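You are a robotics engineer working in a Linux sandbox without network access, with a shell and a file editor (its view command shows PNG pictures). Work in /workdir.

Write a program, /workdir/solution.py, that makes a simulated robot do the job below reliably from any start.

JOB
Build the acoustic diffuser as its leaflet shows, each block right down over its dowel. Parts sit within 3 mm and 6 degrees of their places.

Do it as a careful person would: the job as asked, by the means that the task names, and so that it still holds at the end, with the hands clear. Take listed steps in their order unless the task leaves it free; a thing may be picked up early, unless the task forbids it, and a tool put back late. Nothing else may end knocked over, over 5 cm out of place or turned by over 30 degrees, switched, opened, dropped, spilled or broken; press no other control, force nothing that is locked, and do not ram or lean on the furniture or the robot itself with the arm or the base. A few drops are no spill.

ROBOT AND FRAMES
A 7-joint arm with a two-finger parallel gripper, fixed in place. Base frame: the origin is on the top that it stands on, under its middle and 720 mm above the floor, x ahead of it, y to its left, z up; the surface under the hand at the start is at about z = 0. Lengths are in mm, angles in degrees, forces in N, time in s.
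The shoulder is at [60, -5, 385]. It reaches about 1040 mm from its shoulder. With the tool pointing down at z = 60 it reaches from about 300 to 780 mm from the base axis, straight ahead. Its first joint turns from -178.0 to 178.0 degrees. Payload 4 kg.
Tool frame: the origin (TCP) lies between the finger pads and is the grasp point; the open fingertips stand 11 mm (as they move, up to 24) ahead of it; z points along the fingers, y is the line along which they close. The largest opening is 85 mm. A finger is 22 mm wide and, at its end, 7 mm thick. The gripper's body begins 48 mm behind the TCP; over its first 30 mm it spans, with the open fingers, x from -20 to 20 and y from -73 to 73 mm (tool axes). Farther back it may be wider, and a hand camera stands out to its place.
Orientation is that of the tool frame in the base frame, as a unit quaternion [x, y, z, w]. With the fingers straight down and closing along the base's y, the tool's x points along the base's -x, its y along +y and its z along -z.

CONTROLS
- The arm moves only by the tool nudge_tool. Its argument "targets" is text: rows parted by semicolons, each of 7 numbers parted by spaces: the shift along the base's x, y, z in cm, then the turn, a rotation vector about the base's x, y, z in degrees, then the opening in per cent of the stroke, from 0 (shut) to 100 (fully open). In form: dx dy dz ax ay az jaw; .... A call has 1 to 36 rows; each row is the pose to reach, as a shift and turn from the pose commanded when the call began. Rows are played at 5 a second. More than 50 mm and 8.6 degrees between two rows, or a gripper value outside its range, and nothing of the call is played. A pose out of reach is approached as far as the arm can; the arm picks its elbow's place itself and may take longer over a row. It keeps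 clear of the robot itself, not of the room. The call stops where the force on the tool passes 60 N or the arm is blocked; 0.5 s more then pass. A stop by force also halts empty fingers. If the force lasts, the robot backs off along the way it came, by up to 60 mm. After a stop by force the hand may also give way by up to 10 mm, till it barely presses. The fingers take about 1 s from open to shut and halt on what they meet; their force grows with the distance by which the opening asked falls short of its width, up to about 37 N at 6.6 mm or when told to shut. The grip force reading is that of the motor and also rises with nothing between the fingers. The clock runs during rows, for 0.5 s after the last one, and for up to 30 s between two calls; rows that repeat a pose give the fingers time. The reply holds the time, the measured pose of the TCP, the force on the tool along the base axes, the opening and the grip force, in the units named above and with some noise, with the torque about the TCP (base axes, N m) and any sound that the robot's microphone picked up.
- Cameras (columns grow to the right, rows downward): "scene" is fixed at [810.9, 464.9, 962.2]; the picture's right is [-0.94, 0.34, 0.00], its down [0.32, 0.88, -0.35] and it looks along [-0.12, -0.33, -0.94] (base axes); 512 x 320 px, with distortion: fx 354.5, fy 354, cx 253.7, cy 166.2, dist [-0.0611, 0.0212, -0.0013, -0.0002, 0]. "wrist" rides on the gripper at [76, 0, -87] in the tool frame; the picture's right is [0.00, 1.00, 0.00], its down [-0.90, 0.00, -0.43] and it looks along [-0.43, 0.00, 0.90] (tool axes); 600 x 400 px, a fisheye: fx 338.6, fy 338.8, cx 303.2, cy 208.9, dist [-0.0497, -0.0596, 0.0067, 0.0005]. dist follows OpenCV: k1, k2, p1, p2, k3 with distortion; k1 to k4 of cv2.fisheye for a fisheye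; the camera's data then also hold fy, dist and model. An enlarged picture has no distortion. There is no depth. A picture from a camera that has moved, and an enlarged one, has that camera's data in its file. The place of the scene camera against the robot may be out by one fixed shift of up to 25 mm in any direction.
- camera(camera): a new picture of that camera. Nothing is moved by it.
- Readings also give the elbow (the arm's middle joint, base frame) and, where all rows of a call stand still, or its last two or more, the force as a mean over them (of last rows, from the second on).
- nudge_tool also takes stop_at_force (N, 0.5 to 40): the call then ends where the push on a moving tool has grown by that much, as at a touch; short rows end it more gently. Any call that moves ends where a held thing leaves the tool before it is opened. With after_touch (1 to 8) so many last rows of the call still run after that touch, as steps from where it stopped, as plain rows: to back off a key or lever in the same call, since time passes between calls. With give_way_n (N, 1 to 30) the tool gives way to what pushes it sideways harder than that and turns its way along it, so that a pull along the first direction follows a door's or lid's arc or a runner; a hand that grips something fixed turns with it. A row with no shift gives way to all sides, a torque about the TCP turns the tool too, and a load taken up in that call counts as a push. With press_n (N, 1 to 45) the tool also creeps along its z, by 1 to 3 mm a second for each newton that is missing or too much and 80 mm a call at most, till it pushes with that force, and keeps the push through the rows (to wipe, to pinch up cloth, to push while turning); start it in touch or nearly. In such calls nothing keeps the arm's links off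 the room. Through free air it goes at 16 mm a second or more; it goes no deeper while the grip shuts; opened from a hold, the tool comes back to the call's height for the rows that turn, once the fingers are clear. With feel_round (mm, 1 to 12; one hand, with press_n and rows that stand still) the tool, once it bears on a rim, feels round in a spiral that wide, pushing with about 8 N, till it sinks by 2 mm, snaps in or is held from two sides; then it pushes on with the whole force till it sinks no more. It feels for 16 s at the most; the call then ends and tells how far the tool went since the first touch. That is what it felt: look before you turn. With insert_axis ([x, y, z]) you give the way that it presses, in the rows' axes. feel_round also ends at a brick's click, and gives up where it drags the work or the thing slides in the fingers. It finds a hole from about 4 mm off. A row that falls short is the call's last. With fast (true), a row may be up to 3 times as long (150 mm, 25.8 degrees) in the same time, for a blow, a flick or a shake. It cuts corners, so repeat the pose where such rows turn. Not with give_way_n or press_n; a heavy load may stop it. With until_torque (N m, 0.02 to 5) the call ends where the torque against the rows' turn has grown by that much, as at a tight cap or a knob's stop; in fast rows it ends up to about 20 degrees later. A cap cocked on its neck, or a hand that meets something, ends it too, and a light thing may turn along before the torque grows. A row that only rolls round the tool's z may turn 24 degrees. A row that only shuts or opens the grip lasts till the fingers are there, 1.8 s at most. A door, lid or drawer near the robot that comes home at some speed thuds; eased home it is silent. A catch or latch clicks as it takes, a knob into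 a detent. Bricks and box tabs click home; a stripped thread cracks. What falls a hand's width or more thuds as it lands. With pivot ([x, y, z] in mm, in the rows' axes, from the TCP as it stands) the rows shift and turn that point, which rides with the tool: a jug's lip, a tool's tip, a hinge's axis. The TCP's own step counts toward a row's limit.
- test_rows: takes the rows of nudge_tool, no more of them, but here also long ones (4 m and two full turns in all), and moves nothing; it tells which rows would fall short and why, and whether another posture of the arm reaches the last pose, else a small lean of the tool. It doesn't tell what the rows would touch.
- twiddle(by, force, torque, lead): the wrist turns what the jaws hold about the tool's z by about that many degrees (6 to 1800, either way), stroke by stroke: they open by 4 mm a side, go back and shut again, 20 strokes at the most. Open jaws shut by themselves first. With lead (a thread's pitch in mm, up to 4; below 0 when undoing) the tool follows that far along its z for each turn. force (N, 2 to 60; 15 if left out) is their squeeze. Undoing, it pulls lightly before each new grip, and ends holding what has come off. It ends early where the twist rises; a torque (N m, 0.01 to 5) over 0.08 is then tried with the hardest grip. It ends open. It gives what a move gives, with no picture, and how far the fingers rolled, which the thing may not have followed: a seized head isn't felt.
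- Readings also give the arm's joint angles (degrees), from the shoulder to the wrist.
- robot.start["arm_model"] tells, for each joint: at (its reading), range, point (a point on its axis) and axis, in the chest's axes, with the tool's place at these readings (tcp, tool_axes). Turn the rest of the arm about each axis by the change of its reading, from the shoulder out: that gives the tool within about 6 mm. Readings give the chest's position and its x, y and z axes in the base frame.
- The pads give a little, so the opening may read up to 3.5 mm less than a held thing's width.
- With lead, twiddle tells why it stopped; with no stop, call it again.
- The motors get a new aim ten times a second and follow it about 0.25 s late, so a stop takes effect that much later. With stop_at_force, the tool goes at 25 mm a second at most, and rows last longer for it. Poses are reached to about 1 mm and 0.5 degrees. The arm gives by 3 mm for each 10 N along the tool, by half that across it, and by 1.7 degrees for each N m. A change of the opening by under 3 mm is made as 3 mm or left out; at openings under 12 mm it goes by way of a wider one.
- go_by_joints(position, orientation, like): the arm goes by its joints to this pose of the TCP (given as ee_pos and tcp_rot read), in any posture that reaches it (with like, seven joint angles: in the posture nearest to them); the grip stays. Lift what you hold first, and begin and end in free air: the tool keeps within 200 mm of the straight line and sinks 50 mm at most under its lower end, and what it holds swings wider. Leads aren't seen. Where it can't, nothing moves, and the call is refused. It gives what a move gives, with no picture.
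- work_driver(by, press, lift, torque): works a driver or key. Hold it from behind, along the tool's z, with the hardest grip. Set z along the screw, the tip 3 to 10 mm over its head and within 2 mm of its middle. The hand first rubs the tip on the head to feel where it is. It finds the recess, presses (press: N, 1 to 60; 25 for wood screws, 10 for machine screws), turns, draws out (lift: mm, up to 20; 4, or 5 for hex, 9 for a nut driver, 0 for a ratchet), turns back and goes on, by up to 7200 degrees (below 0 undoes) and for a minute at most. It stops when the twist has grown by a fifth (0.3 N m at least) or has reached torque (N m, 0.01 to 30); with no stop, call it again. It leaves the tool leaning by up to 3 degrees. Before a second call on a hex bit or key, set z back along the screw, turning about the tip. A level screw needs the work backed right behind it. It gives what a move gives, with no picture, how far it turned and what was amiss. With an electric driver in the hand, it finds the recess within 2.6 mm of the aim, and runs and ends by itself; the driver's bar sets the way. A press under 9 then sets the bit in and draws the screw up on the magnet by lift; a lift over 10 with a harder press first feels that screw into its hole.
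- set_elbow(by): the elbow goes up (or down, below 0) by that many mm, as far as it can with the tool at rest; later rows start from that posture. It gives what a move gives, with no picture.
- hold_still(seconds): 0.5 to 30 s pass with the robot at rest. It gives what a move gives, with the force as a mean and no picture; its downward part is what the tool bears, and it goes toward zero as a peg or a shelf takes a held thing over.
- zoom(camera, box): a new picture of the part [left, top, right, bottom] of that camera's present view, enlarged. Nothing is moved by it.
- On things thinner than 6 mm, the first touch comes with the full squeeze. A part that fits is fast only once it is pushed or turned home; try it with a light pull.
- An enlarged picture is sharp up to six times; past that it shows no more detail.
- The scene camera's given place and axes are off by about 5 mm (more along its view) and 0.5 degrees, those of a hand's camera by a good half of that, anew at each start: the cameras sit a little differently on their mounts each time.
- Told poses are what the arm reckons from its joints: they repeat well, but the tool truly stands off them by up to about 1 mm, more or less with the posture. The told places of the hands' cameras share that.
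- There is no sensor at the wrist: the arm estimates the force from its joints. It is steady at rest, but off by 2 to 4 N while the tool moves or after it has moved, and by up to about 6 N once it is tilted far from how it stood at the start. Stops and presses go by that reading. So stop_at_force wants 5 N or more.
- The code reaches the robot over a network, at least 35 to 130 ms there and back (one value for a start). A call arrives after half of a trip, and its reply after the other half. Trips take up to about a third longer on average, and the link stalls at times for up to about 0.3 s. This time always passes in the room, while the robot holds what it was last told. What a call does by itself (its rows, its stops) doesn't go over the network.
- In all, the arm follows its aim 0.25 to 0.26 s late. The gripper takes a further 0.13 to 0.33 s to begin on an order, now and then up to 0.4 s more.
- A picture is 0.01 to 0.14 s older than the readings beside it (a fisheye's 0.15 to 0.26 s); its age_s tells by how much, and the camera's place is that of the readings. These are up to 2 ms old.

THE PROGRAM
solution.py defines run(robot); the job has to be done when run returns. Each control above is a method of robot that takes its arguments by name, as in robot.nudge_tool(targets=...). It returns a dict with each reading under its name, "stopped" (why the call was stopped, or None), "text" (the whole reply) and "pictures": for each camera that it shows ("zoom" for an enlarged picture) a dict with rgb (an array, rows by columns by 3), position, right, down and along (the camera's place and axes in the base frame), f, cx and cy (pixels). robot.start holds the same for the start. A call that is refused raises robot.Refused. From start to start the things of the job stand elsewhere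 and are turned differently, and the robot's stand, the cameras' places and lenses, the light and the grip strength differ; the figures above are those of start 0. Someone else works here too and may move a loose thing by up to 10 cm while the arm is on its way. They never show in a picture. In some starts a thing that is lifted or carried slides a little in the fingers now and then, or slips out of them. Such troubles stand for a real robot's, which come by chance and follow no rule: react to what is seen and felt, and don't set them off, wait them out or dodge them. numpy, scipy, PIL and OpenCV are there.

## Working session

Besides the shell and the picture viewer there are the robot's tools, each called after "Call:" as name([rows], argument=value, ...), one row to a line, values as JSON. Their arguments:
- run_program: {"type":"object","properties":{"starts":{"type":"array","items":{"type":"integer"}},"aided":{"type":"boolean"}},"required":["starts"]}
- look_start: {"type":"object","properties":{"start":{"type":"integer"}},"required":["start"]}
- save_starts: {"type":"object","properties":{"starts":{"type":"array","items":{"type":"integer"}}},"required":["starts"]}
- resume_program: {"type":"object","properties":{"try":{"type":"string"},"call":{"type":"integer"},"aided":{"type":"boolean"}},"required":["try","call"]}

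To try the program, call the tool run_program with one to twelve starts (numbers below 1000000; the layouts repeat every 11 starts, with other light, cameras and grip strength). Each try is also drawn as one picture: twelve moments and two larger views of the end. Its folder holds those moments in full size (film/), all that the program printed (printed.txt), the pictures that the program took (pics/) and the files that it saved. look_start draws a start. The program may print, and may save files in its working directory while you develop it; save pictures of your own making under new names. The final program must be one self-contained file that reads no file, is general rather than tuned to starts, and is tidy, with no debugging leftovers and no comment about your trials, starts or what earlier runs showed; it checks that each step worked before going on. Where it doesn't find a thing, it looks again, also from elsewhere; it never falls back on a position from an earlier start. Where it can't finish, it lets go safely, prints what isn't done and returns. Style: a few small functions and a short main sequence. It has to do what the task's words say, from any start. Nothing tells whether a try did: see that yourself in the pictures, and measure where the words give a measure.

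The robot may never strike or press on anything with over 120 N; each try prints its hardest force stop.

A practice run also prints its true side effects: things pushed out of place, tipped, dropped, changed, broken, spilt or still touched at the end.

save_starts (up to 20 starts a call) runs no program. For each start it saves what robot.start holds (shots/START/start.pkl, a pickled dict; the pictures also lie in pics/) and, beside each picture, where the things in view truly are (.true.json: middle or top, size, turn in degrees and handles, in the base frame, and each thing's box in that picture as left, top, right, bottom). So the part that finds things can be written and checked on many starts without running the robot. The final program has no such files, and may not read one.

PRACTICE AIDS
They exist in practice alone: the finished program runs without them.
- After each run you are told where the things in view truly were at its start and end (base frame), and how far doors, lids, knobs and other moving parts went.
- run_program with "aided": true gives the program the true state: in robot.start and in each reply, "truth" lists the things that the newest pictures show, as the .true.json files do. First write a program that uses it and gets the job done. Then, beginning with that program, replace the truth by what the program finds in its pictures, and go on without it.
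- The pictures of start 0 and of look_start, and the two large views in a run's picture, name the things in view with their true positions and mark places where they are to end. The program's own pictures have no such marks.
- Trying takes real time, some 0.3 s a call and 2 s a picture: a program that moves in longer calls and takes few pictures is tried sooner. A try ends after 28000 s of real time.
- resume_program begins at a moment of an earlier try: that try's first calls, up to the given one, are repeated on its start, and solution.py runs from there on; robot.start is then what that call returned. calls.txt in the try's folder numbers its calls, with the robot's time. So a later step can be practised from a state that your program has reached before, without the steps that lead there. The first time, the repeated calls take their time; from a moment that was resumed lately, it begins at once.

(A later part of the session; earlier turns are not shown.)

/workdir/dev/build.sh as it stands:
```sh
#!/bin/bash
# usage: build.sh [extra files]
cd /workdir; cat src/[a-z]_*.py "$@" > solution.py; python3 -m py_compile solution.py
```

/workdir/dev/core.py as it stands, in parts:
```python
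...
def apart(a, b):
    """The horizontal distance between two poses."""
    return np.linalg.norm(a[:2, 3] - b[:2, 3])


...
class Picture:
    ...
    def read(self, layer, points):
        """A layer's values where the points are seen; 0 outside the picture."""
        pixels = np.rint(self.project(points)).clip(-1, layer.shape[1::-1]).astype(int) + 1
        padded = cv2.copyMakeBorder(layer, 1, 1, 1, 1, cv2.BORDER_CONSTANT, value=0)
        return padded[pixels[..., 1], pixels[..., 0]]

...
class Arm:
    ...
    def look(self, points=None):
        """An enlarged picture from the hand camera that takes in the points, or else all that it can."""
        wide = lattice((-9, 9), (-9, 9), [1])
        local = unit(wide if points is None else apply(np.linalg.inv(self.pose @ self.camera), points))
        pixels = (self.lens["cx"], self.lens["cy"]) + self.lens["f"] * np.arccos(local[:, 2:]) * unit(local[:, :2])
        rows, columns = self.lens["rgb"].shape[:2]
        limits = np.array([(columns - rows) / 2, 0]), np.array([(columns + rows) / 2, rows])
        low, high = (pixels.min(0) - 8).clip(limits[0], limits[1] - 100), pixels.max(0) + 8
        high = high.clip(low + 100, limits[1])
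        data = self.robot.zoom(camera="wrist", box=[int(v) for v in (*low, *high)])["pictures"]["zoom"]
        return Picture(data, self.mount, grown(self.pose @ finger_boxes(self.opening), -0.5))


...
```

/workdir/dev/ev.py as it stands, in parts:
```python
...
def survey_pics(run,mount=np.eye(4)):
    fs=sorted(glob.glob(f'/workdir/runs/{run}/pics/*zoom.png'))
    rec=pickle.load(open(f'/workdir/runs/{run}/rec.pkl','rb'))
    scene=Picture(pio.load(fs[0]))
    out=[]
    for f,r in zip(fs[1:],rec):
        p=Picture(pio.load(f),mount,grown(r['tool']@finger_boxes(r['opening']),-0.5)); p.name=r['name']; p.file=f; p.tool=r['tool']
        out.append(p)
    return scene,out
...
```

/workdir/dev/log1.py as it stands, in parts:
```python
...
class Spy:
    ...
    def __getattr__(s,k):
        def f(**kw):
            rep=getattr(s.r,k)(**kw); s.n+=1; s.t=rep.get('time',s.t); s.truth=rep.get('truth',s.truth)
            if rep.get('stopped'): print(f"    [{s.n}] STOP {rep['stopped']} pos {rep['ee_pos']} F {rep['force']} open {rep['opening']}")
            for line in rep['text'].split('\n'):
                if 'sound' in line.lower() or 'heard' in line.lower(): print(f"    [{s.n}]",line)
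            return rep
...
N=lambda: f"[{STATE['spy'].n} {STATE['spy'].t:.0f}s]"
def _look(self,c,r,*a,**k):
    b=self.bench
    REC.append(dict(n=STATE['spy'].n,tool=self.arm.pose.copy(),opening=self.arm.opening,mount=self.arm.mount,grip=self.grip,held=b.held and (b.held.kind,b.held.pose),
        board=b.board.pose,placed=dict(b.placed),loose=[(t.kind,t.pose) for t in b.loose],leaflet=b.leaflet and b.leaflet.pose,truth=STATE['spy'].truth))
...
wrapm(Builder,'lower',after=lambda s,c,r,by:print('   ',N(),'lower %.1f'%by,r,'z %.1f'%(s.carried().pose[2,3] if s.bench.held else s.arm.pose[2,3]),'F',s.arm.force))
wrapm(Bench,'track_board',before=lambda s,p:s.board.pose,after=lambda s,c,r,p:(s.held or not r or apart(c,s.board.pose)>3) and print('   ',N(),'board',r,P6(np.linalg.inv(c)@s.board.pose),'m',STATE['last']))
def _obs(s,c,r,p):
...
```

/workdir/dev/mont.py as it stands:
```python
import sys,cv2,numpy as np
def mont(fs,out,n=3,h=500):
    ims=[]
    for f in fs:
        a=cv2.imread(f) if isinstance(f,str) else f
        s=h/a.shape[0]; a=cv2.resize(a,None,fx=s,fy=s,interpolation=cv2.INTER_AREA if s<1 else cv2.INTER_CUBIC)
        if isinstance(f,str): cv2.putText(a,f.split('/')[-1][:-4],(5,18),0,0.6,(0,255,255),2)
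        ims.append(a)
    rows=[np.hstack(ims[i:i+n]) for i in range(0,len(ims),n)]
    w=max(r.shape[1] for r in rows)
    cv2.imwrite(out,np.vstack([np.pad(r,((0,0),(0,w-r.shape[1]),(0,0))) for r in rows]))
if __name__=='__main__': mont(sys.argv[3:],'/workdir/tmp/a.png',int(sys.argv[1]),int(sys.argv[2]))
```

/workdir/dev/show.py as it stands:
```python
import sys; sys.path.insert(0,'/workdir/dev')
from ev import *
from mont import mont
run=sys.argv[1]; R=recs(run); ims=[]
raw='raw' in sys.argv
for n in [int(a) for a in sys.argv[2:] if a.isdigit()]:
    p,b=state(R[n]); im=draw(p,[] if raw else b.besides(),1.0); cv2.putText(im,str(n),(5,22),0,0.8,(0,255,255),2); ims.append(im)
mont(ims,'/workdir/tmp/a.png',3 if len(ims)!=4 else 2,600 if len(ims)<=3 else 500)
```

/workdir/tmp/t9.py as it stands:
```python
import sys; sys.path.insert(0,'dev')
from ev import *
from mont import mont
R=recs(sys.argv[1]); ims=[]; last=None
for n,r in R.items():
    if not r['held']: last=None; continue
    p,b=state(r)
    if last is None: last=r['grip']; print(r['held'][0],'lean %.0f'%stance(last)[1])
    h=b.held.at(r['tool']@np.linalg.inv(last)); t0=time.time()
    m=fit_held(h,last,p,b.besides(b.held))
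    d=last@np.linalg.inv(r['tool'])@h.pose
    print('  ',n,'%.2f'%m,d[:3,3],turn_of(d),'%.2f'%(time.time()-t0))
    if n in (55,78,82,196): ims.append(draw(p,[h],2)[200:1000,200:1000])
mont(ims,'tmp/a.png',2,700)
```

View /workdir/tmp/a.png

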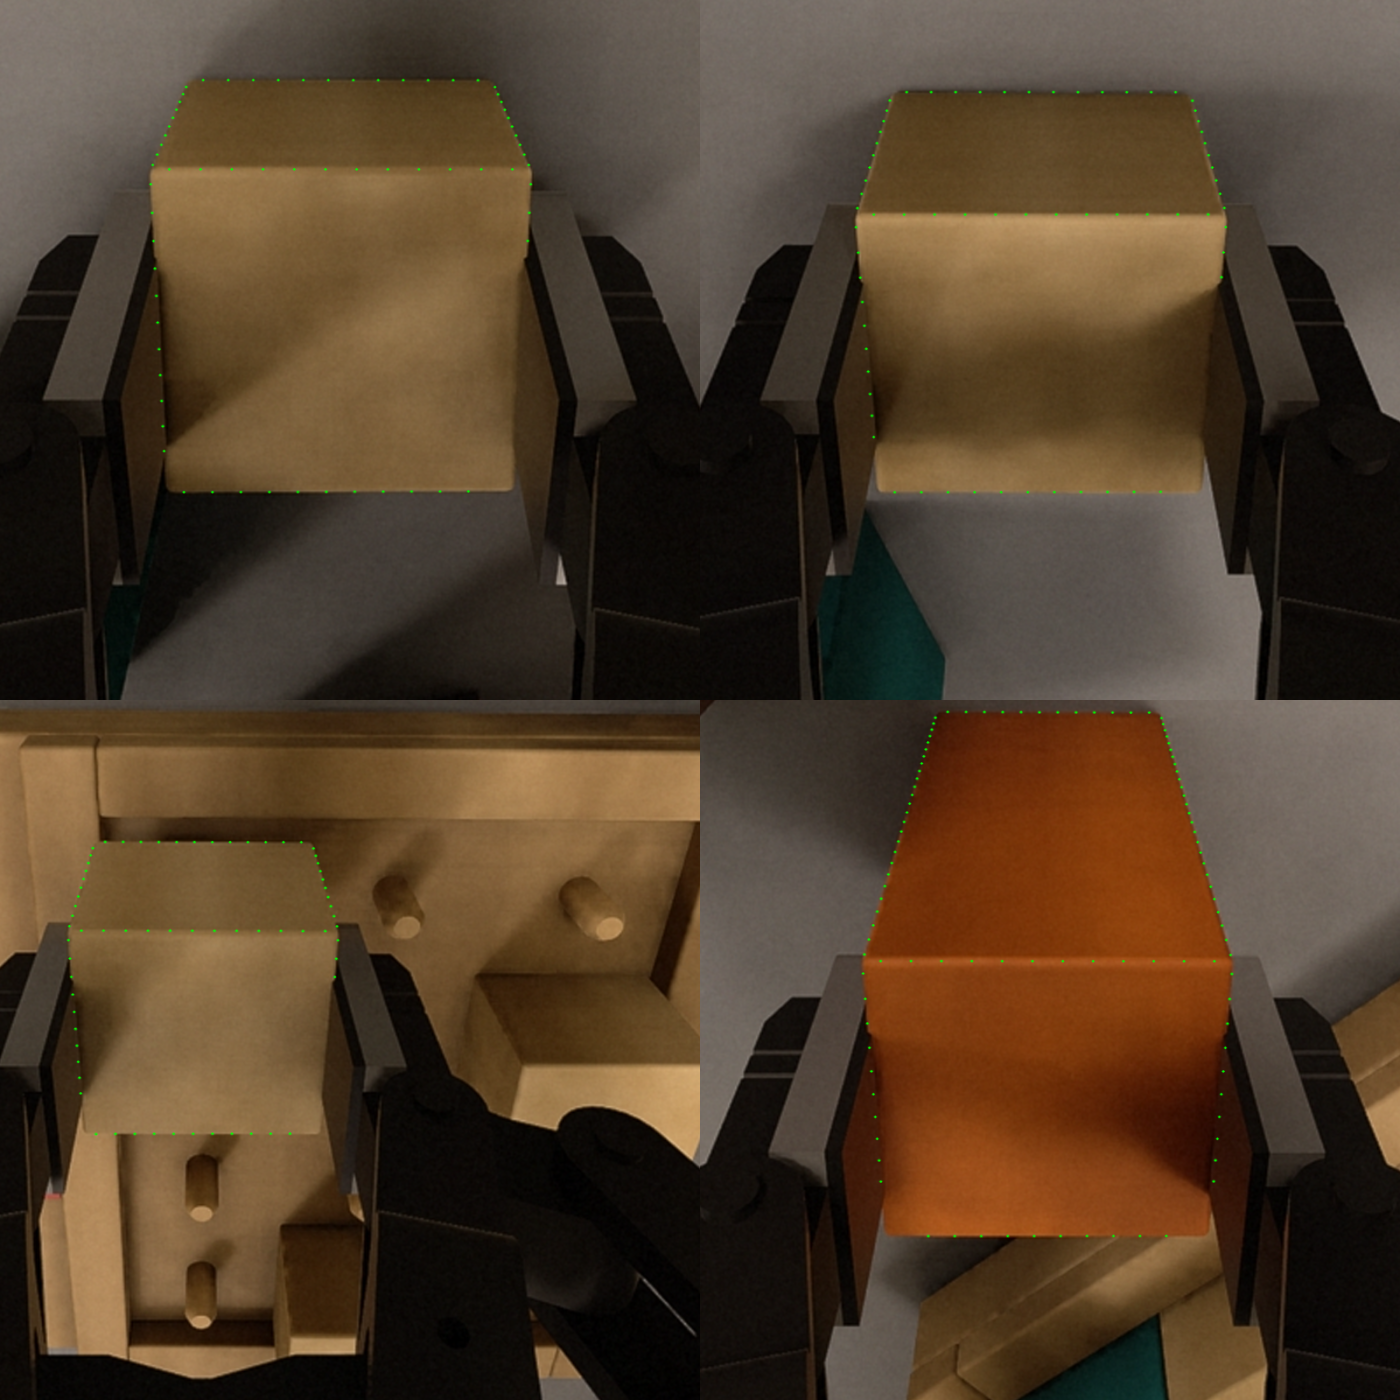

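```bash
cd /workdir; sed -i 's/grown(self.pose @ finger_boxes(self.opening), -0.5)/grown(self.pose @ finger_boxes(self.opening), 1.5)/' src/c_arm.py; sed -i "s/finger_boxes(r\['opening'\]),-0.5)/finger_boxes(r['opening']),1.5)/" dev/ev.py; cat src/[a-z]_*.py > dev/core.py; python3 tmp/t9.py 012_start7 | head -24
python3 - <<'E'
s=open('/workdir/dev/log1.py').read()
s=s.replace("def _look(self,c,r,*a,**k):\n    b=self.bench\n","""SAID=set()
def _look(self,c,r,*a,**k):
    b=self.bench
    for t in STATE['spy'].truth or []:
        if 'block' in t['name'] and t.get('tilt',0)>3 and not b.held:
            key=str((t['name'],t['centre'],t['yaw'],t['tilt']))
            if key not in SAID: SAID.add(key); print('    TRUE tilted',t)
""")
s=s.replace("""if rep.get('stopped'): print(f"    [{s.n}] STOP {rep['stopped']} pos""","""if rep.get('stopped') and 'as much as was asked' not in rep['stopped']: print(f"    [{s.n} {s.t:.0f}s] STOP {rep['stopped'][:60]} pos""")
s=s.replace("(s.held or not r or apart(c,s.board.pose)>3)","(s.held or not s.board_found or apart(c,s.board.pose)>3)")
open('/workdir/dev/log1.py','w').write(s)
E
dev/build.sh dev/log1.py
```

```text
short lean 0
   20 1.00 [ 0.44 -0.84  0.05] [-0.07  0.6  -0.04] 0.09
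   22 0.96 [-0.25 -0.9  -0.26] [-0.09  0.84 -0.14] 0.08
   24 0.96 [-0.36 -0.95  0.26] [-0.02  0.9  -0.14] 0.07
short lean 15
   39 0.98 [ 0.04 -0.94  0.53] [-0.01 -0.26 -0.02] 0.07
   41 1.00 [ 1.09 -1.43  0.85] [-0.04  0.09  0.06] 0.08
   43 0.98 [ 0.66 -0.74  0.45] [-0.03 -0.09 -0.  ] 0.07
short lean 8
   55 1.00 [-0.11 -1.01  0.18] [0.04 0.8  0.02] 0.07
   57 1.00 [ 0.01 -1.13 -2.59] [ 0.02 -0.57 -0.06] 0.07
   59 0.98 [ 0.12 -1.06 -2.68] [ 0.01 -0.59 -0.07] 0.07
   61 1.00 [ 0.12 -1.13 -2.68] [ 0.02 -0.61 -0.07] 0.07
   63 1.00 [ 0.19 -1.1  -2.67] [ 0.03 -0.57 -0.06] 0.07
short lean 0
   78 0.98 [-0.23 -1.05  0.17] [ 0.01  0.63 -0.02] 0.07
   80 0.84 [-0.02 -1.03 -0.02] [-0.02  0.05 -0.13] 0.07
   82 0.98 [ 0.15 -1.14  0.15] [-0.01  0.82 -0.13] 0.07
low lean 0
   95 0.85 [ 0.17 -0.79  0.34] [-0.01 -0.3   0.04] 0.08
   97 1.00 [ 0.85 -1.06 -0.28] [ 0.    0.15 -0.07] 0.08
   99 0.99 [ 0.89 -0.8  -0.14] [-0.02 -0.1  -0.05] 0.07
   103 1.00 [ 0.95 -0.92 -0.22] [-0.07 -0.14 -0.01] 0.08
low lean 0
```

Call:
run_program(starts=[11,12,13,14,15,16,17,19,20,21], aided=true)

```text
start 11: the program ran to its end; ended at 540 s after 328 calls; force stops 0; side effects: none; picture: runs/013_start11/film.png
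truly, at the start (base frame, mm): diffuser board middle [737.0, 255.0, 17.0], turned 134.0 degrees; short diffuser block middle [821.0, 116.0, 15.0], turned 118.0 degrees; short diffuser block middle [535.0, 276.0, 15.0], turned -139.0 degrees; short diffuser block middle [846.0, 48.0, 15.0], turned 115.0 degrees; low diffuser block middle [637.0, 366.0, 28.0], turned 48.0 degrees; low diffuser block middle [704.0, 109.0, 28.0], turned 151.0 degrees; low diffuser block middle [468.0, 324.0, 28.0], turned 148.0 degrees; medium diffuser block middle [491.0, 190.0, 40.0], turned -54.0 degrees; medium diffuser block middle [782.0, -31.0, 40.0], turned -92.0 degrees; medium diffuser block middle [373.0, 168.0, 40.0], turned 22.0 degrees; tall diffuser block middle [615.0, 52.0, 53.0], turned 159.0 degrees; tall diffuser block middle [355.0, 248.0, 53.0], turned -175.0 degrees; tall diffuser block middle [704.0, -57.0, 53.0], turned 148.0 degrees; white jumper plug middle [445.0, 403.0, 7.0], turned 135.0 degrees; white jumper plug middle [420.0, 428.0, 7.0], turned 135.0 degrees; white jumper lead middle [351.0, 334.0, 3.0]
truly, at the end (base frame, mm): diffuser board middle [737.0, 255.0, 17.0], turned 134.0 degrees; short diffuser block middle [718.0, 208.0, 35.0], turned 134.0 degrees; short diffuser block middle [800.0, 235.0, 35.0], turned -46.0 degrees; short diffuser block middle [691.0, 292.0, 35.0], turned -46.0 degrees; low diffuser block middle [746.0, 235.0, 48.0], turned 134.0 degrees; low diffuser block middle [746.0, 291.0, 48.0], turned 134.0 degrees; low diffuser block middle [663.0, 264.0, 48.0], turned 134.0 degrees; medium diffuser block middle [718.0, 264.0, 60.0], turned -46.0 degrees; medium diffuser block middle [745.0, 181.0, 60.0], turned -46.0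 degrees; medium diffuser block middle [773.0, 263.0, 60.0], turned 135.0 degrees; tall diffuser block middle [690.0, 236.0, 73.0], turned -136.0 degrees; tall diffuser block middle [773.0, 208.0, 73.0], turned -136.0 degrees; tall diffuser block middle [719.0, 319.0, 73.0], turned -136.0 degrees

start 12: the program ran to its end; ended at 444 s after 265 calls; force stops 0; side effects: none; picture: runs/013_start12/film.png
truly, at the start (base frame, mm): diffuser board middle [649.0, 157.0, 17.0], turned 46.0 degrees; short diffuser block middle [804.0, 203.0, 15.0], turned -31.0 degrees; short diffuser block middle [686.0, 318.0, 15.0], turned 164.0 degrees; short diffuser block middle [856.0, 74.0, 15.0], turned 173.0 degrees; low diffuser block middle [528.0, 228.0, 28.0], turned 175.0 degrees; low diffuser block middle [750.0, 38.0, 28.0], turned -47.0 degrees; low diffuser block middle [457.0, 318.0, 28.0], turned 99.0 degrees; medium diffuser block middle [508.0, 89.0, 40.0], turned 127.0 degrees; medium diffuser block middle [793.0, -60.0, 40.0], turned -95.0 degrees; medium diffuser block middle [397.0, 272.0, 40.0], turned 11.0 degrees; tall diffuser block middle [685.0, -21.0, 53.0], turned 168.0 degrees; tall diffuser block middle [343.0, 104.0, 53.0], turned -87.0 degrees; tall diffuser block middle [712.0, -127.0, 53.0], turned 120.0 degrees; diffuser leaflet middle [485.0, -122.0, 133.0], turned 136.0 degrees; white jumper plug middle [445.0, 403.0, 7.0], turned 135.0 degrees; white jumper lead middle [351.0, 334.0, 3.0]
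truly, at the end (base frame, mm): diffuser board middle [649.0, 158.0, 17.0], turned 45.0 degrees; short diffuser block middle [602.0, 177.0, 35.0], turned -135.0 degrees; short diffuser block middle [684.0, 205.0, 35.0], turned 136.0 degrees; short diffuser block middle [630.0, 94.0, 35.0], turned -135.0 degrees; low diffuser block middle [630.0, 149.0, 48.0], turned 135.0 degrees; low diffuser block middle [657.0, 232.0, 48.0], turned -135.0 degrees; low diffuser block middle [685.0, 150.0, 48.0], turned 135.0 degrees; medium diffuser block middle [575.0, 149.0, 60.0], turned 135.0 degrees; medium diffuser block middle [657.0, 122.0, 60.0], turned -44.0 degrees; medium diffuser block middle [657.0, 177.0, 60.0], turned 45.0 degrees; tall diffuser block middle [712.0, 177.0, 73.0], turned -135.0 degrees; tall diffuser block middle [629.0, 204.0, 73.0], turned -45.0 degrees; tall diffuser block middle [603.0, 122.0, 73.0], turned 45.0 degrees; diffuser leaflet middle [485.0, -122.0, 133.0], turned 136.0 degrees

start 13: the program ran to its end; ended at 481 s after 285 calls; force stops 0; side effects: none; picture: runs/013_start13/film.png
truly, at the start (base frame, mm): diffuser board middle [734.0, 226.0, 17.0], turned 49.0 degrees; short diffuser block middle [686.0, 25.0, 15.0], turned -34.0 degrees; short diffuser block middle [645.0, 353.0, 15.0], turned -18.0 degrees; short diffuser block middle [877.0, -5.0, 15.0], turned 146.0 degrees; low diffuser block middle [593.0, 443.0, 28.0], turned -91.0 degrees; low diffuser block middle [723.0, -30.0, 28.0], turned 126.0 degrees; low diffuser block middle [501.0, 363.0, 28.0], turned -134.0 degrees; medium diffuser block middle [552.0, 286.0, 40.0], turned 101.0 degrees; medium diffuser block middle [809.0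, -36.0, 40.0], turned 132.0 degrees; medium diffuser block middle [464.0, 217.0, 40.0], turned 178.0 degrees; tall diffuser block middle [621.0, 77.0, 53.0], turned 128.0 degrees; tall diffuser block middle [369.0, 263.0, 53.0], turned -53.0 degrees; tall diffuser block middle [768.0, -113.0, 53.0], turned -126.0 degrees; diffuser leaflet middle [477.0, -63.0, 133.0], turned 130.0 degrees
truly, at the end (base frame, mm): diffuser board middle [734.0, 226.0, 17.0], turned 49.0 degrees; short diffuser block middle [720.0, 161.0, 35.0], turned 49.0 degrees; short diffuser block middle [686.0, 242.0, 35.0], turned -41.0 degrees; short diffuser block middle [766.0, 275.0, 35.0], turned -131.0 degrees; low diffuser block middle [716.0, 216.0, 48.0], turned -131.0 degrees; low diffuser block middle [737.0, 301.0, 48.0], turned 139.0 degrees; low diffuser block middle [771.0, 220.0, 48.0], turned -41.0 degrees; medium diffuser block middle [661.0, 212.0, 60.0], turned 139.0 degrees; medium diffuser block middle [741.0, 246.0, 60.0], turned 139.0 degrees; medium diffuser block middle [745.0, 191.0, 60.0], turned -131.0 degrees; tall diffuser block middle [796.0, 250.0, 73.0], turned 139.0 degrees; tall diffuser block middle [690.0, 187.0, 73.0], turned -131.0 degrees; tall diffuser block middle [712.0, 271.0, 73.0], turned -131.0 degrees

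start 14: the program ran to its end; ended at 393 s after 235 calls; force stops 0; side effects: none; picture: runs/013_start14/film.png
truly, at the start (base frame, mm): diffuser board middle [637.0, 147.0, 17.0], turned 134.0 degrees; short diffuser block middle [764.0, 202.0, 15.0], turned 156.0 degrees; short diffuser block middle [733.0, 293.0, 15.0], turned -34.0 degrees; short diffuser block middle [841.0, 121.0, 15.0], turned 163.0 degrees; low diffuser block middle [747.0, 429.0, 28.0], turned 126.0 degrees; low diffuser block middle [734.0, 30.0, 28.0], turned 89.0 degrees; low diffuser block middle [455.0, 204.0, 28.0], turned 158.0 degrees; medium diffuser block middle [542.0, 284.0, 40.0], turned 137.0 degrees; medium diffuser block middle [786.0, -25.0, 40.0], turned 142.0 degrees; medium diffuser block middle [506.0, 239.0, 40.0], turned 138.0 degrees; tall diffuser block middle [673.0, -18.0, 53.0], turned 166.0 degrees; tall diffuser block middle [389.0, 275.0, 53.0], turned 116.0 degrees; tall diffuser block middle [725.0, -87.0, 53.0], turned 124.0 degrees; diffuser leaflet middle [466.0, -40.0, 133.0], turned 137.0 degrees
truly, at the end (base frame, mm): diffuser board middle [637.0, 147.0, 17.0], turned 134.0 degrees; short diffuser block middle [590.0, 184.0, 35.0], turned 44.0 degrees; short diffuser block middle [617.0, 101.0, 35.0], turned -46.0 degrees; short diffuser block middle [700.0, 127.0, 35.0], turned -136.0 degrees; low diffuser block middle [562.0, 156.0, 48.0], turned 134.0 degrees; low diffuser block middle [645.0, 128.0, 48.0], turned 134.0 degrees; low diffuser block middle [646.0, 183.0, 48.0], turned 134.0 degrees; medium diffuser block middle [564.0, 283.0, 19.0], turned -55.0 degrees; medium diffuser block middle [618.0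, 156.0, 60.0], turned 134.0 degrees; medium diffuser block middle [644.0, 73.0, 60.0], turned 134.0 degrees; tall diffuser block middle [673.0, -18.0, 53.0], turned 166.0 degrees; tall diffuser block middle [389.0, 275.0, 53.0], turned 116.0 degrees; tall diffuser block middle [725.0, -87.0, 53.0], turned 124.0 degrees; diffuser leaflet middle [466.0, -40.0, 133.0], turned 137.0 degrees

start 15: the program ran to its end; ended at 899 s after 372 calls; force stops 0; side effects: none; picture: runs/013_start15/film.png
truly, at the start (base frame, mm): diffuser board middle [602.0, 112.0, 17.0], turned 57.0 degrees; short diffuser block middle [804.0, 110.0, 15.0], turned 124.0 degrees; short diffuser block middle [694.0, 279.0, 15.0], turned -55.0 degrees; short diffuser block middle [855.0, -5.0, 15.0], turned 117.0 degrees; low diffuser block middle [670.0, 354.0, 28.0], turned 153.0 degrees; low diffuser block middle [746.0, 31.0, 28.0], turned 120.0 degrees; low diffuser block middle [511.0, 373.0, 28.0], turned 155.0 degrees; medium diffuser block middle [554.0, 272.0, 40.0], turned 147.0 degrees; medium diffuser block middle [773.0, -63.0, 40.0], turned -101.0 degrees; medium diffuser block middle [468.0, 175.0, 40.0], turned 148.0 degrees; tall diffuser block middle [648.0, -61.0, 53.0], turned 133.0 degrees; tall diffuser block middle [382.0, 257.0, 53.0], turned -83.0 degrees; tall diffuser block middle [700.0, -33.0, 53.0], turned 136.0 degrees; diffuser leaflet middle [432.0, -70.0, 133.0], turned 135.0 degrees
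truly, at the end (base frame, mm): diffuser board middle [605.0, 129.0, 17.0], turned 59.0 degrees; short diffuser block middle [554.0, 137.0, 35.0], turned 58.0 degrees; short diffuser block middle [629.0, 182.0, 35.0], turned 59.0 degrees; short diffuser block middle [599.0, 64.0, 41.0], turned 47.0 degrees; low diffuser block middle [670.0, 354.0, 28.0], turned 153.0 degrees; low diffuser block middle [746.0, 31.0, 28.0], turned 120.0 degrees; low diffuser block middle [511.0, 373.0, 28.0], turned 155.0 degrees; medium diffuser block middle [554.0, 272.0, 40.0], turned 147.0 degrees; medium diffuser block middle [773.0, -63.0, 40.0], turned -101.0 degrees; medium diffuser block middle [468.0, 175.0, 40.0], turned 148.0 degrees; tall diffuser block middle [648.0, -61.0, 53.0], turned 133.0 degrees; tall diffuser block middle [382.0, 257.0, 53.0], turned -83.0 degrees; tall diffuser block middle [700.0, -33.0, 53.0], turned 136.0 degrees

start 16: the program ran to its end; ended at 448 s after 263 calls; force stops 0; side effects: none; picture: runs/013_start16/film.png
truly, at the start (base frame, mm): diffuser board middle [669.0, -359.0, 17.0], turned -89.0 degrees; short diffuser block middle [595.0, -501.0, 15.0], turned 101.0 degrees; short diffuser block middle [632.0, -129.0, 15.0], turned 166.0 degrees; short diffuser block middle [676.0, -518.0, 15.0], turned 92.0 degrees; low diffuser block middle [491.0, -224.0, 28.0], turned 97.0 degrees; low diffuser block middle [429.0, -426.0, 28.0], turned 110.0 degrees; low diffuser block middle [569.0, -83.0, 28.0], turned 92.0 degrees; medium diffuser block middle [591.0, -210.0, 40.0], turned 114.0 degrees; medium diffuser block middle [553.0, -572.0, 40.0], turned 4.0 degrees; medium diffuser block middle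 [461.0, -328.0, 40.0], turned 28.0 degrees; tall diffuser block middle [478.0, -496.0, 53.0], turned 102.0 degrees; tall diffuser block middle [466.0, -74.0, 53.0], turned -108.0 degrees; tall diffuser block middle [437.0, -603.0, 53.0], turned 129.0 degrees; red jumper plug middle [599.0, 88.0, 7.0], turned 90.0 degrees; red jumper plug middle [599.0, 52.0, 7.0], turned 90.0 degrees; red jumper lead middle [484.0, 70.0, 3.0]
truly, at the end (base frame, mm): diffuser board middle [669.0, -359.0, 17.0], turned -89.0 degrees; short diffuser block middle [716.0, -339.0, 35.0], turned -179.0 degrees; short diffuser block middle [678.0, -417.0, 35.0], turned 1.0 degrees; short diffuser block middle [637.0, -300.0, 35.0], turned 1.0 degrees; low diffuser block middle [717.0, -417.0, 48.0], turned -89.0 degrees; low diffuser block middle [639.0, -379.0, 48.0], turned -179.0 degrees; low diffuser block middle [677.0, -339.0, 48.0], turned 91.0 degrees; medium diffuser block middle [638.0, -340.0, 60.0], turned 91.0 degrees; medium diffuser block middle [678.0, -378.0, 60.0], turned 91.0 degrees; medium diffuser block middle [716.0, -300.0, 60.0], turned 1.0 degrees; tall diffuser block middle [717.0, -378.0, 73.0], turned -179.0 degrees; tall diffuser block middle [677.0, -300.0, 73.0], turned -89.0 degrees; tall diffuser block middle [639.0, -418.0, 73.0], turned 91.0 degrees

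start 17: the program ran to its end; ended at 331 s after 199 calls; force stops 0; side effects: none; picture: runs/013_start17/film.png
truly, at the start (base frame, mm): diffuser board middle [636.0, 178.0, 17.0], turned 50.0 degrees; short diffuser block middle [532.0, 362.0, 15.0], turned -163.0 degrees; short diffuser block middle [406.0, 315.0, 15.0], turned -112.0 degrees; short diffuser block middle [616.0, 376.0, 15.0], turned -142.0 degrees; low diffuser block middle [355.0, 75.0, 28.0], turned -112.0 degrees; low diffuser block middle [678.0, 333.0, 28.0], turned -126.0 degrees; low diffuser block middle [418.0, 26.0, 28.0], turned -168.0 degrees; medium diffuser block middle [421.0, 227.0, 40.0], turned -129.0 degrees; medium diffuser block middle [773.0, 378.0, 40.0], turned 70.0 degrees; medium diffuser block middle [531.0, 50.0, 40.0], turned 148.0 degrees; tall diffuser block middle [740.0, 287.0, 53.0], turned -129.0 degrees; tall diffuser block middle [484.0, -34.0, 53.0], turned 48.0 degrees; tall diffuser block middle [775.0, 239.0, 53.0], turned -140.0 degrees
truly, at the end (base frame, mm): diffuser board middle [636.0, 178.0, 17.0], turned 50.0 degrees; short diffuser block middle [588.0, 193.0, 35.0], turned 140.0 degrees; short diffuser block middle [668.0, 228.0, 35.0], turned -130.0 degrees; short diffuser block middle [622.0, 113.0, 35.0], turned -40.0 degrees; low diffuser block middle [672.0, 172.0, 48.0], turned -130.0 degrees; low diffuser block middle [638.0, 253.0, 48.0], turned -131.0 degrees; low diffuser block middle [617.0, 168.0, 48.0], turned -130.0 degrees; medium diffuser block middle [562.0, 164.0, 60.0], turned -130.0 degrees; medium diffuser block middle [660.0, 395.0, 19.0], turned 66.0 degrees; medium diffuser block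 middle [642.0, 198.0, 60.0], turned 140.0 degrees; tall diffuser block middle [740.0, 287.0, 53.0], turned -129.0 degrees; tall diffuser block middle [484.0, -34.0, 53.0], turned 48.0 degrees; tall diffuser block middle [775.0, 239.0, 53.0], turned -140.0 degrees; diffuser leaflet middle [775.0, 24.0, 133.0], turned -137.0 degrees

start 19: the program ran to its end; ended at 912 s after 365 calls; force stops 0; side effects: none; picture: runs/013_start19/film.png
truly, at the start (base frame, mm): diffuser board middle [679.0, 166.0, 17.0], turned 45.0 degrees; short diffuser block middle [847.0, 81.0, 15.0], turned 144.0 degrees; short diffuser block middle [703.0, 334.0, 15.0], turned -167.0 degrees; short diffuser block middle [833.0, -28.0, 15.0], turned 100.0 degrees; low diffuser block middle [605.0, 418.0, 28.0], turned 70.0 degrees; low diffuser block middle [729.0, 19.0, 28.0], turned -121.0 degrees; low diffuser block middle [537.0, 376.0, 28.0], turned 156.0 degrees; medium diffuser block middle [479.0, 112.0, 40.0], turned 158.0 degrees; medium diffuser block middle [749.0, -59.0, 40.0], turned 123.0 degrees; medium diffuser block middle [519.0, 258.0, 40.0], turned 120.0 degrees; tall diffuser block middle [639.0, -43.0, 53.0], turned 155.0 degrees; tall diffuser block middle [366.0, 198.0, 53.0], turned 162.0 degrees; tall diffuser block middle [721.0, -121.0, 53.0], turned 136.0 degrees; diffuser leaflet middle [423.0, -59.0, 133.0], turned 136.0 degrees
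truly, at the end (base frame, mm): diffuser board middle [679.0, 166.0, 17.0], turned 45.0 degrees; short diffuser block middle [632.0, 186.0, 35.0], turned 135.0 degrees; short diffuser block middle [714.0, 213.0, 35.0], turned -132.0 degrees; short diffuser block middle [714.0, 140.0, 45.0], turned -45.0 degrees; low diffuser block middle [605.0, 418.0, 28.0], turned 70.0 degrees; low diffuser block middle [729.0, 19.0, 28.0], turned -121.0 degrees; low diffuser block middle [537.0, 376.0, 28.0], turned 156.0 degrees; medium diffuser block middle [479.0, 112.0, 40.0], turned 158.0 degrees; medium diffuser block middle [749.0, -59.0, 40.0], turned 123.0 degrees; medium diffuser block middle [519.0, 258.0, 40.0], turned 120.0 degrees; tall diffuser block middle [639.0, -43.0, 53.0], turned 155.0 degrees; tall diffuser block middle [366.0, 198.0, 53.0], turned 162.0 degrees; tall diffuser block middle [721.0, -121.0, 53.0], turned 136.0 degrees

start 20: the program ran to its end; ended at 497 s after 283 calls; force stops 0; side effects: none; picture: runs/013_start20/film.png
truly, at the start (base frame, mm): diffuser board middle [705.0, 221.0, 17.0], turned 59.0 degrees; short diffuser block middle [690.0, 21.0, 15.0], turned 142.0 degrees; short diffuser block middle [532.0, 316.0, 15.0], turned 145.0 degrees; short diffuser block middle [844.0, 80.0, 15.0], turned 104.0 degrees; low diffuser block middle [489.0, 367.0, 28.0], turned 155.0 degrees; low diffuser block middle [589.0, 62.0, 28.0], turned 129.0 degrees; low diffuser block middle [436.0, 322.0, 28.0], turned -53.0 degrees; medium diffuser block middle [502.0, 221.0, 40.0], turned 113.0 degrees; medium diffuser block middle [788.0, -28.0, 40.0], turned 125.0 degrees; medium diffuser block middle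 [488.0, 112.0, 40.0], turned -122.0 degrees; tall diffuser block middle [720.0, -68.0, 53.0], turned 147.0 degrees; tall diffuser block middle [343.0, 154.0, 53.0], turned -24.0 degrees; tall diffuser block middle [751.0, -139.0, 53.0], turned -170.0 degrees; diffuser leaflet middle [468.0, -99.0, 133.0], turned 137.0 degrees
truly, at the end (base frame, mm): diffuser board middle [705.0, 221.0, 17.0], turned 59.0 degrees; short diffuser block middle [655.0, 229.0, 35.0], turned 149.0 degrees; short diffuser block middle [702.0, 155.0, 35.0], turned 149.0 degrees; short diffuser block middle [728.0, 276.0, 35.0], turned 149.0 degrees; low diffuser block middle [695.0, 296.0, 48.0], turned -121.0 degrees; low diffuser block middle [742.0, 222.0, 48.0], turned -121.0 degrees; low diffuser block middle [688.0, 209.0, 48.0], turned -121.0 degrees; medium diffuser block middle [634.0, 196.0, 60.0], turned 149.0 degrees; medium diffuser block middle [722.0, 189.0, 60.0], turned 149.0 degrees; medium diffuser block middle [708.0, 242.0, 60.0], turned -31.0 degrees; tall diffuser block middle [675.0, 262.0, 73.0], turned 149.0 degrees; tall diffuser block middle [668.0, 175.0, 73.0], turned -121.0 degrees; tall diffuser block middle [762.0, 256.0, 73.0], turned -121.0 degrees

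start 21: the program ran to its end; ended at 704 s after 567 calls; force stops 0; side effects: sky short2 is still touched; picture: runs/013_start21/film.png
truly, at the start (base frame, mm): diffuser board middle [539.0, 238.0, 17.0], turned -151.0 degrees; short diffuser block middle [609.0, 408.0, 15.0], turned -140.0 degrees; short diffuser block middle [417.0, 125.0, 15.0], turned 131.0 degrees; short diffuser block middle [583.0, 465.0, 15.0], turned -121.0 degrees; low diffuser block middle [346.0, 101.0, 28.0], turned -128.0 degrees; low diffuser block middle [702.0, 333.0, 28.0], turned -32.0 degrees; low diffuser block middle [441.0, 64.0, 28.0], turned -151.0 degrees; medium diffuser block middle [604.0, 89.0, 40.0], turned -142.0 degrees; medium diffuser block middle [750.0, 388.0, 40.0], turned -96.0 degrees; medium diffuser block middle [555.0, 22.0, 40.0], turned 154.0 degrees; tall diffuser block middle [716.0, 162.0, 53.0], turned -146.0 degrees; tall diffuser block middle [483.0, 2.0, 53.0], turned 111.0 degrees; tall diffuser block middle [779.0, 316.0, 53.0], turned -149.0 degrees
truly, at the end (base frame, mm): diffuser board middle [539.0, 238.0, 17.0], turned -151.0 degrees; short diffuser block middle [576.0, 293.0, 35.0], turned -151.0 degrees; short diffuser block middle [579.0, 209.0, 154.0], turned 29.0 degrees; short diffuser block middle [492.0, 203.0, 35.0], turned -61.0 degrees; low diffuser block middle [346.0, 101.0, 28.0], turned -128.0 degrees; low diffuser block middle [702.0, 333.0, 28.0], turned -32.0 degrees; low diffuser block middle [441.0, 64.0, 28.0], turned -151.0 degrees; medium diffuser block middle [604.0, 89.0, 40.0], turned -142.0 degrees; medium diffuser block middle [750.0, 388.0, 40.0], turned -96.0 degrees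; medium diffuser block middle [555.0, 22.0, 40.0], turned 154.0 degrees; tall diffuser block middle [716.0, 162.0, 53.0], turned -146.0 degrees; tall diffuser block middle [483.0, 2.0, 53.0], turned 111.0 degrees; tall diffuser block middle [779.0, 316.0, 53.0], turned -149.0 degrees; diffuser leaflet middle [808.0, 34.0, 133.0], turned -135.0 degrees; white jumper plug middle [304.0, 21.0, 7.0], turned -135.0 degrees; white jumper lead middle [373.0, -73.0, 3.0]
```

```bash
cd /workdir; for s in 11 12 13 14 15 16 17 19 20 21; do echo "== $s"; grep -E "STOP|TROUBLE|TRUE|gone|heard|END|SET_DOWN" runs/013_start$s/log.txt | grep -v "gone \[\] new .* moved \[\]" | sed 's/stopped in row//; s/the commanded p[a-z ]*//' | cut -c1-190 | awk '{k=$0; sub(/^ *\[[^]]*\]/,"",k); if(c[k]++<1) print}' | head -9; done
```

```text
== 11
[104] TROUBLE in insert: the block does not go over its dowel
[104 143s] SET_DOWN
END cpu 52
== 12
END cpu 48
== 13
[62 105s] SET_DOWN
END cpu 50
== 14
    [68 111s] gone ['low(732.4,30.2,-0.1/-0.4)'] new ['low(786.5,61.4,0.0/-0.2)'] moved []
[68] TROUBLE in pick: things no longer stand as planned
    [112 178s] gone [] new [] moved ['low(795.0,66.8,-0.3/-0.5) by 10']
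    [163 257s] STOP  5: the held thing left the tool; the commande pos [545.8, 277.5, 228.6] F [-0.1, 0.5, -1.0] open 0.0
[163] TROUBLE in travel: the block slipped out of the fingers
    TRUE tilted {'name': 'medium diffuser block', 'centre': [564.0, 283.0, 19.0], 'size': [38.0, 38.0, 80.0], 'yaw': -55.0, 'tilt': 90, 'foot_top_z': [0.0, 38.0]}
[223] TROUBLE in travel: the arm was stopped on its way
END cpu 52
== 15
    [37 70s] STOP  5: the held thing left the tool; the commande pos [798.6, 108.7, 179.5] F [-0.7, 1.8, -0.2] open 0.0
[37] TROUBLE in travel: the block slipped out of the fingers
[106] TROUBLE in lower: the block slipped out of the fingers
    [107 164s] STOP  3: the held thing left the tool; the commande pos [586.9, 73.0, 141.9] F [1.0, 0.7, 0.3] open 0.0
    TRUE tilted {'name': 'short diffuser block', 'centre': [599.0, 64.0, 41.0], 'size': [38.0, 38.0, 30.0], 'yaw': 47.0, 'tilt': 11, 'foot_top_z': [22.0, 61.0]}
[130] TROUBLE in advance: no short block is to be seen
END cpu 213
== 16
[40] TROUBLE in hover: the cell cannot be reached with this grasp
[40 65s] SET_DOWN
END cpu 45
== 17
    [172 284s] STOP  5: the held thing left the tool; the commande pos [765.3, 355.1, 229.1] F [2.2, 1.7, -1.6] open 0.0
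[172] TROUBLE in travel: the block slipped out of the fingers
    TRUE tilted {'name': 'medium diffuser block', 'centre': [660.0, 395.0, 19.0], 'size': [38.0, 38.0, 80.0], 'yaw': 66.0, 'tilt': 90, 'foot_top_z': [0.0, 38.0]}
[187] TROUBLE in travel: the arm was stopped on its way
END cpu 40
== 19
    [37 65s] STOP  16: the held thing left the tool; the command pos [627.8, 189.3, 131.6] F [0.9, -2.1, -1.3] open 20.8
    [37] heard: thud
[37] TROUBLE in travel: the block slipped out of the fingers
    TRUE tilted {'name': 'short diffuser block', 'centre': [714.0, 140.0, 45.0], 'size': [38.0, 38.0, 30.0], 'yaw': -45.0, 'tilt': 81, 'foot_top_z': [20.0, 71.0]}
[101] TROUBLE in advance: no short block is to be seen
    [201 469s] gone ['medium(747.9,-60.6,0.2/34.1)'] new [] moved []
    [267 643s] gone ['medium(748.0,-60.4,0.5/34.1)'] new ['medium(748.5,-59.5,-0.2/32.9)'] moved []
END cpu 248
== 20
    [97 168s] STOP  5: the held thing left the tool; the commande pos [500.7, 364.5, 200.1] F [-0.6, 0.9, 1.0] open 0.0
[97] TROUBLE in travel: the block slipped out of the fingers
    [213 368s] STOP  4: the held thing left the tool; the commande pos [717.3, -67.6, 247.2] F [-0.2, 0.2, 1.6] open 0.0
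END cpu 57
== 21
    [53 93s] STOP  5: the held thing left the tool; the commande pos [428.5, 127.0, 183.4] F [-0.8, 0.1, -0.8] open 23.6
[53] TROUBLE in travel: the block slipped out of the fingers
    TRUE tilted {'name': 'short diffuser block', 'centre': [393.0, 221.0, 15.0], 'size': [38.0, 38.0, 30.0], 'yaw': -7.0, 'tilt': 180, 'foot_top_z': [0.0, 30.0]}
[121] TROUBLE in insert: the block does not go over its dowel
[121 176s] SET_DOWN
    TRUE tilted {'name': 'short diffuser block', 'centre': [405.0, 172.0, 15.0], 'size': [38.0, 38.0, 30.0], 'yaw': 26.0, 'tilt': 180, 'foot_top_z': [0.0, 30.0]}
    TRUE tilted {'name': 'short diffuser block', 'centre': [404.0, 173.0, 15.0], 'size': [38.0, 38.0, 30.0], 'yaw': 26.0, 'tilt': 180, 'foot_top_z': [0.0, 30.0]}
    TRUE tilted {'name': 'short diffuser block', 'centre': [404.0, 172.0, 15.0], 'size': [38.0, 38.0, 30.0], 'yaw': 26.0, 'tilt': 180, 'foot_top_z': [0.0, 30.0]}
    TRUE tilted {'name': 'short diffuser block', 'centre': [581.0, 467.0, 15.0], 'size': [38.0, 38.0, 30.0], 'yaw': 41.0, 'tilt': 180, 'foot_top_z': [0.0, 30.0]}
```

```bash
cd /workdir; f(){ awk -v a=$2 -v b=$3 '{ if (match($0,/\[[0-9]+/)) n=substr($0,RSTART+1,RLENGTH-1)+0; if(n>=a && n<=b) print }' runs/$1/log.txt | cut -c1-150; }; f 013_start11 28 62; echo; f 013_start15 86 107; echo; f 013_start16 30 42; grep -A3 "TROUBLE in travel: the arm" runs/013_start17/log.txt | head -5; sed -n '187,188p' runs/013_start17/calls.txt | cut -c1-300
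```

```text
    [28 51s] lower 23.0 True z 20.2 F [-3.9  1.2  4.6]
[30 54s] PLACED (1, 2)
[30 54s] PICK short(845.4,48.4,-0.1/25.4) lean 15 roll 22
    [36 64s] lower 28.0 True z 35.7 F [ 0.   0.6 -0.5]
    [38 66s] hold change [-0.43  0.16 -0.36  0.01  0.17  0.05] m [0.83 0.72]
[38 66s] INSERT (3, 1)
    [40 70s] hold change [ 0.13  0.31  0.04  0.03 -0.17  0.14] m [0.88 0.72]
    [40 70s] board True [ 0.32  0.07 -0.53 -0.03  0.03 -0.  ] m [0.96 0.61]
    [42 72s] hold change [-7.33 -0.17  7.82  0.07 16.35  0.06] m [0.96 0.54]
    [42 72s] board True [ 0.03  0.17 -0.02 -0.01 -0.05  0.02] m [0.98 0.55]
    [46 77s] align err [-0.15  0.23  3.29 -0.33 -0.27 -0.12]
    [47 79s] lower 23.0 False z 41.8 F [-2.2  0.2  0.8]
    [49 80s] hold change [  2.59   1.25 -11.61  -0.03  -1.95   0.01] m [0.83 0.6 ]
    [49 80s] board True [-0.61 -0.17 -0.06 -0.01  0.07  0.  ] m [0.99 0.46]
    [51 82s] align err [ 0.08 -0.18  0.77 -0.03  0.11  0.06]
    [52 84s] lower 6.7 True z 39.3 F [-2.   0.1  0.3]
    [53 84s] hold change [ 0.28 -2.35  0.26  0.03 -0.19 -0.02] m [0.88 0.52]
    [53 84s] board True [ 0.36 -0.15 -0.18  0.01 -0.02 -0.01] m [0.98 0.48]
    [54 86s] align err [ 0.17  0.1   0.42 -0.02 -0.09  0.06]
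    [55 88s] lower 23.3 False z 29.6 F [-0.9  0.9  1.3]
    [57 89s] hold change [ 0.04 -0.1   0.31  0.01 -0.13 -0.01] m [0.88 0.52]
    [57 89s] board True [-0.08 -0.1   0.18  0.02  0.02  0.  ] m [0.98 0.48]
    [59 92s] align err [-0.14 -0.01  0.25  0.01 -0.24  0.04]
    [60 94s] lower 17.8 False z 29.9 F [-1.3 -0.7  2.1]
    [62 95s] hold change [ 0.13 -0.18 -0.06  0.01 -0.11 -0.03] m [0.88 0.52]
    [62 95s] board True [-0.38  0.06 -0.08  0.06  0.01 -0.04] m [0.99 0.48]

    [87 143s] hold change [ 0.15 -0.15  0.29  0.01 -0.03  0.  ] m [0.87 0.65]
    [87 143s] board True [ 2.45  0.43 -0.29  0.05  0.22  0.45] m [0.88 0.37]
    [89 145s] align err [-0.24  0.    1.92  0.22 -0.01 -0.03]
    [90 147s] lower 19.9 False z 35.0 F [-0.2 -1.3  1.4]
    [92 148s] hold change [ 0.1  -0.3  -0.28 -0.02 -0.14 -0.01] m [0.84 0.65]
    [92 148s] board True [ 1.81  1.89  0.31 -0.05  0.18 -0.41] m [0.95 0.37]
    [94 150s] align err [ 0.23  0.45  2.    0.16 -0.07  0.18]
    [95 152s] lower 20.1 False z 34.7 F [0.7 0.8 0.9]
    [97 153s] hold change [ 0.29  0.56  0.13  0.   -0.53  0.01] m [0.82 0.65]
    [97 153s] board True [ 1.66  0.11 -0.43  0.07  0.26  0.16] m [0.96 0.35]
    [100 156s] align err [-0.21  0.42  1.86 -0.2  -0.36 -0.3 ]
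    [101 158s] lower 19.3 False z 35.7 F [ 0.3 -1.5 -1.5]
    [103 159s] hold change [ 1.01 -0.52  2.79 -0.01 -0.05 -0.05] m [0.9  0.65]
    [103 159s] board True [5.03 3.05 0.23 0.08 0.26 0.1 ] m [0.96 0.38]
    [105 161s] align err [ 0.25 -0.02  1.79 -0.05 -0.25  0.28]
[106] TROUBLE in lower: the block slipped out of the fingers
[106 163s] SURVEY True True True ['short']
    [107 164s] STOP stopped in row 3: the held thing left the tool; the commande pos [586.9, 73.0, 141.9] F [1.0, 0.7, 0.3] open 0.0

    [30 51s] lower 16.7 True z 20.0 F [-0.5 -0.4  4.3]
[32 53s] PLACED (1, 2)
[32 53s] PICK short(676.3,-516.0,-1.4/2.5) lean 25 roll 43
    [38 63s] lower 28.0 True z 33.9 F [ 1.8 -1.9  0.1]
    [40 65s] hold change [ 0.92  0.48  2.57 -0.01  0.14  0.07] m [1.   0.75]
[40 65s] INSERT (0, 0)
[40] TROUBLE in hover: the cell cannot be reached with this grasp
[40 65s] SET_DOWN
    [42 73s] hold change [ 0.63 -0.65 -0.62 -0.    0.04  0.04] m [1.   0.75]
[187] TROUBLE in travel: the arm was stopped on its way
[187 317s] SURVEY True True True ['medium']
[188] TROUBLE in travel: the arm was stopped on its way
[188 319s] SURVEY True True True ['medium']
[189] TROUBLE in travel: the arm was stopped on its way
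187 317.0 s nudge_tool
188 319.3 s nudge_tool
```

```bash
cd /workdir; python3 dev/show.py 013_start11 40 42 49 53 57 62; cp tmp/a.png tmp/b.png; f(){ awk -v a=$2 -v b=$3 '{ if (match($0,/\[[0-9]+/)) n=substr($0,RSTART+1,RLENGTH-1)+0; if(n>=a && n<=b) print }' runs/$1/log.txt | cut -c1-150; }; f 013_start15 66 86
```

```text
    [67 120s] hold change [-0.1   0.64 -0.01  0.02 -0.21  0.04] m [0.86 0.72]
[67 120s] INSERT (0, 0)
    [69 124s] hold change [ 4.4  -2.34 -0.73  0.04  4.87  0.03] m [0.89 0.79]
    [69 124s] board True [-0.33 -0.2   0.23  0.14  0.02 -0.04] m [0.92 0.46]
    [71 126s] hold change [ 0.08  0.73 -1.92 -0.02 -0.54  0.03] m [0.84 0.65]
    [71 126s] board True [ 0.57 -0.   -0.39  0.05  0.04  0.16] m [0.98 0.38]
    [72 127s] align err [-0.17 -0.35 -0.28 -0.26  0.28  0.15]
    [73 129s] lower 23.0 False z 35.0 F [0.3 0.1 0.4]
    [75 130s] hold change [-0.69  0.55 -0.94 -0.    0.5   0.01] m [0.86 0.58]
    [75 130s] board True [ 1.22  0.71  1.46 -0.26  0.04  0.14] m [0.84 0.38]
    [76 131s] align err [0.23 0.17 0.61 0.04 0.14 0.01]
    [77 133s] lower 22.7 False z 34.4 F [-0.8 -0.1 -0.3]
    [79 134s] hold change [ 0.14  0.   -0.32  0.   -0.67 -0.02] m [0.86 0.6 ]
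    [79 134s] board True [ 1.64  0.63  0.82 -0.1   0.09  0.02] m [0.8  0.38]
    [80 136s] align err [-0.11  0.39  0.6  -0.04  0.16  0.01]
    [81 138s] lower 20.5 False z 33.7 F [-1.  -0.7  0.4]
    [83 139s] hold change [ 0.11 -0.37  0.79 -0.01 -0.16  0.  ] m [0.82 0.58]
    [83 139s] board True [ 1.03  0.5  -0.07 -0.08  0.14  0.05] m [0.89 0.36]
    [84 140s] align err [-0.03  0.09 -0.09 -0.02  0.04 -0.06]
    [85 142s] lower 18.8 False z 34.9 F [-0.8  0.1  0.8]
```

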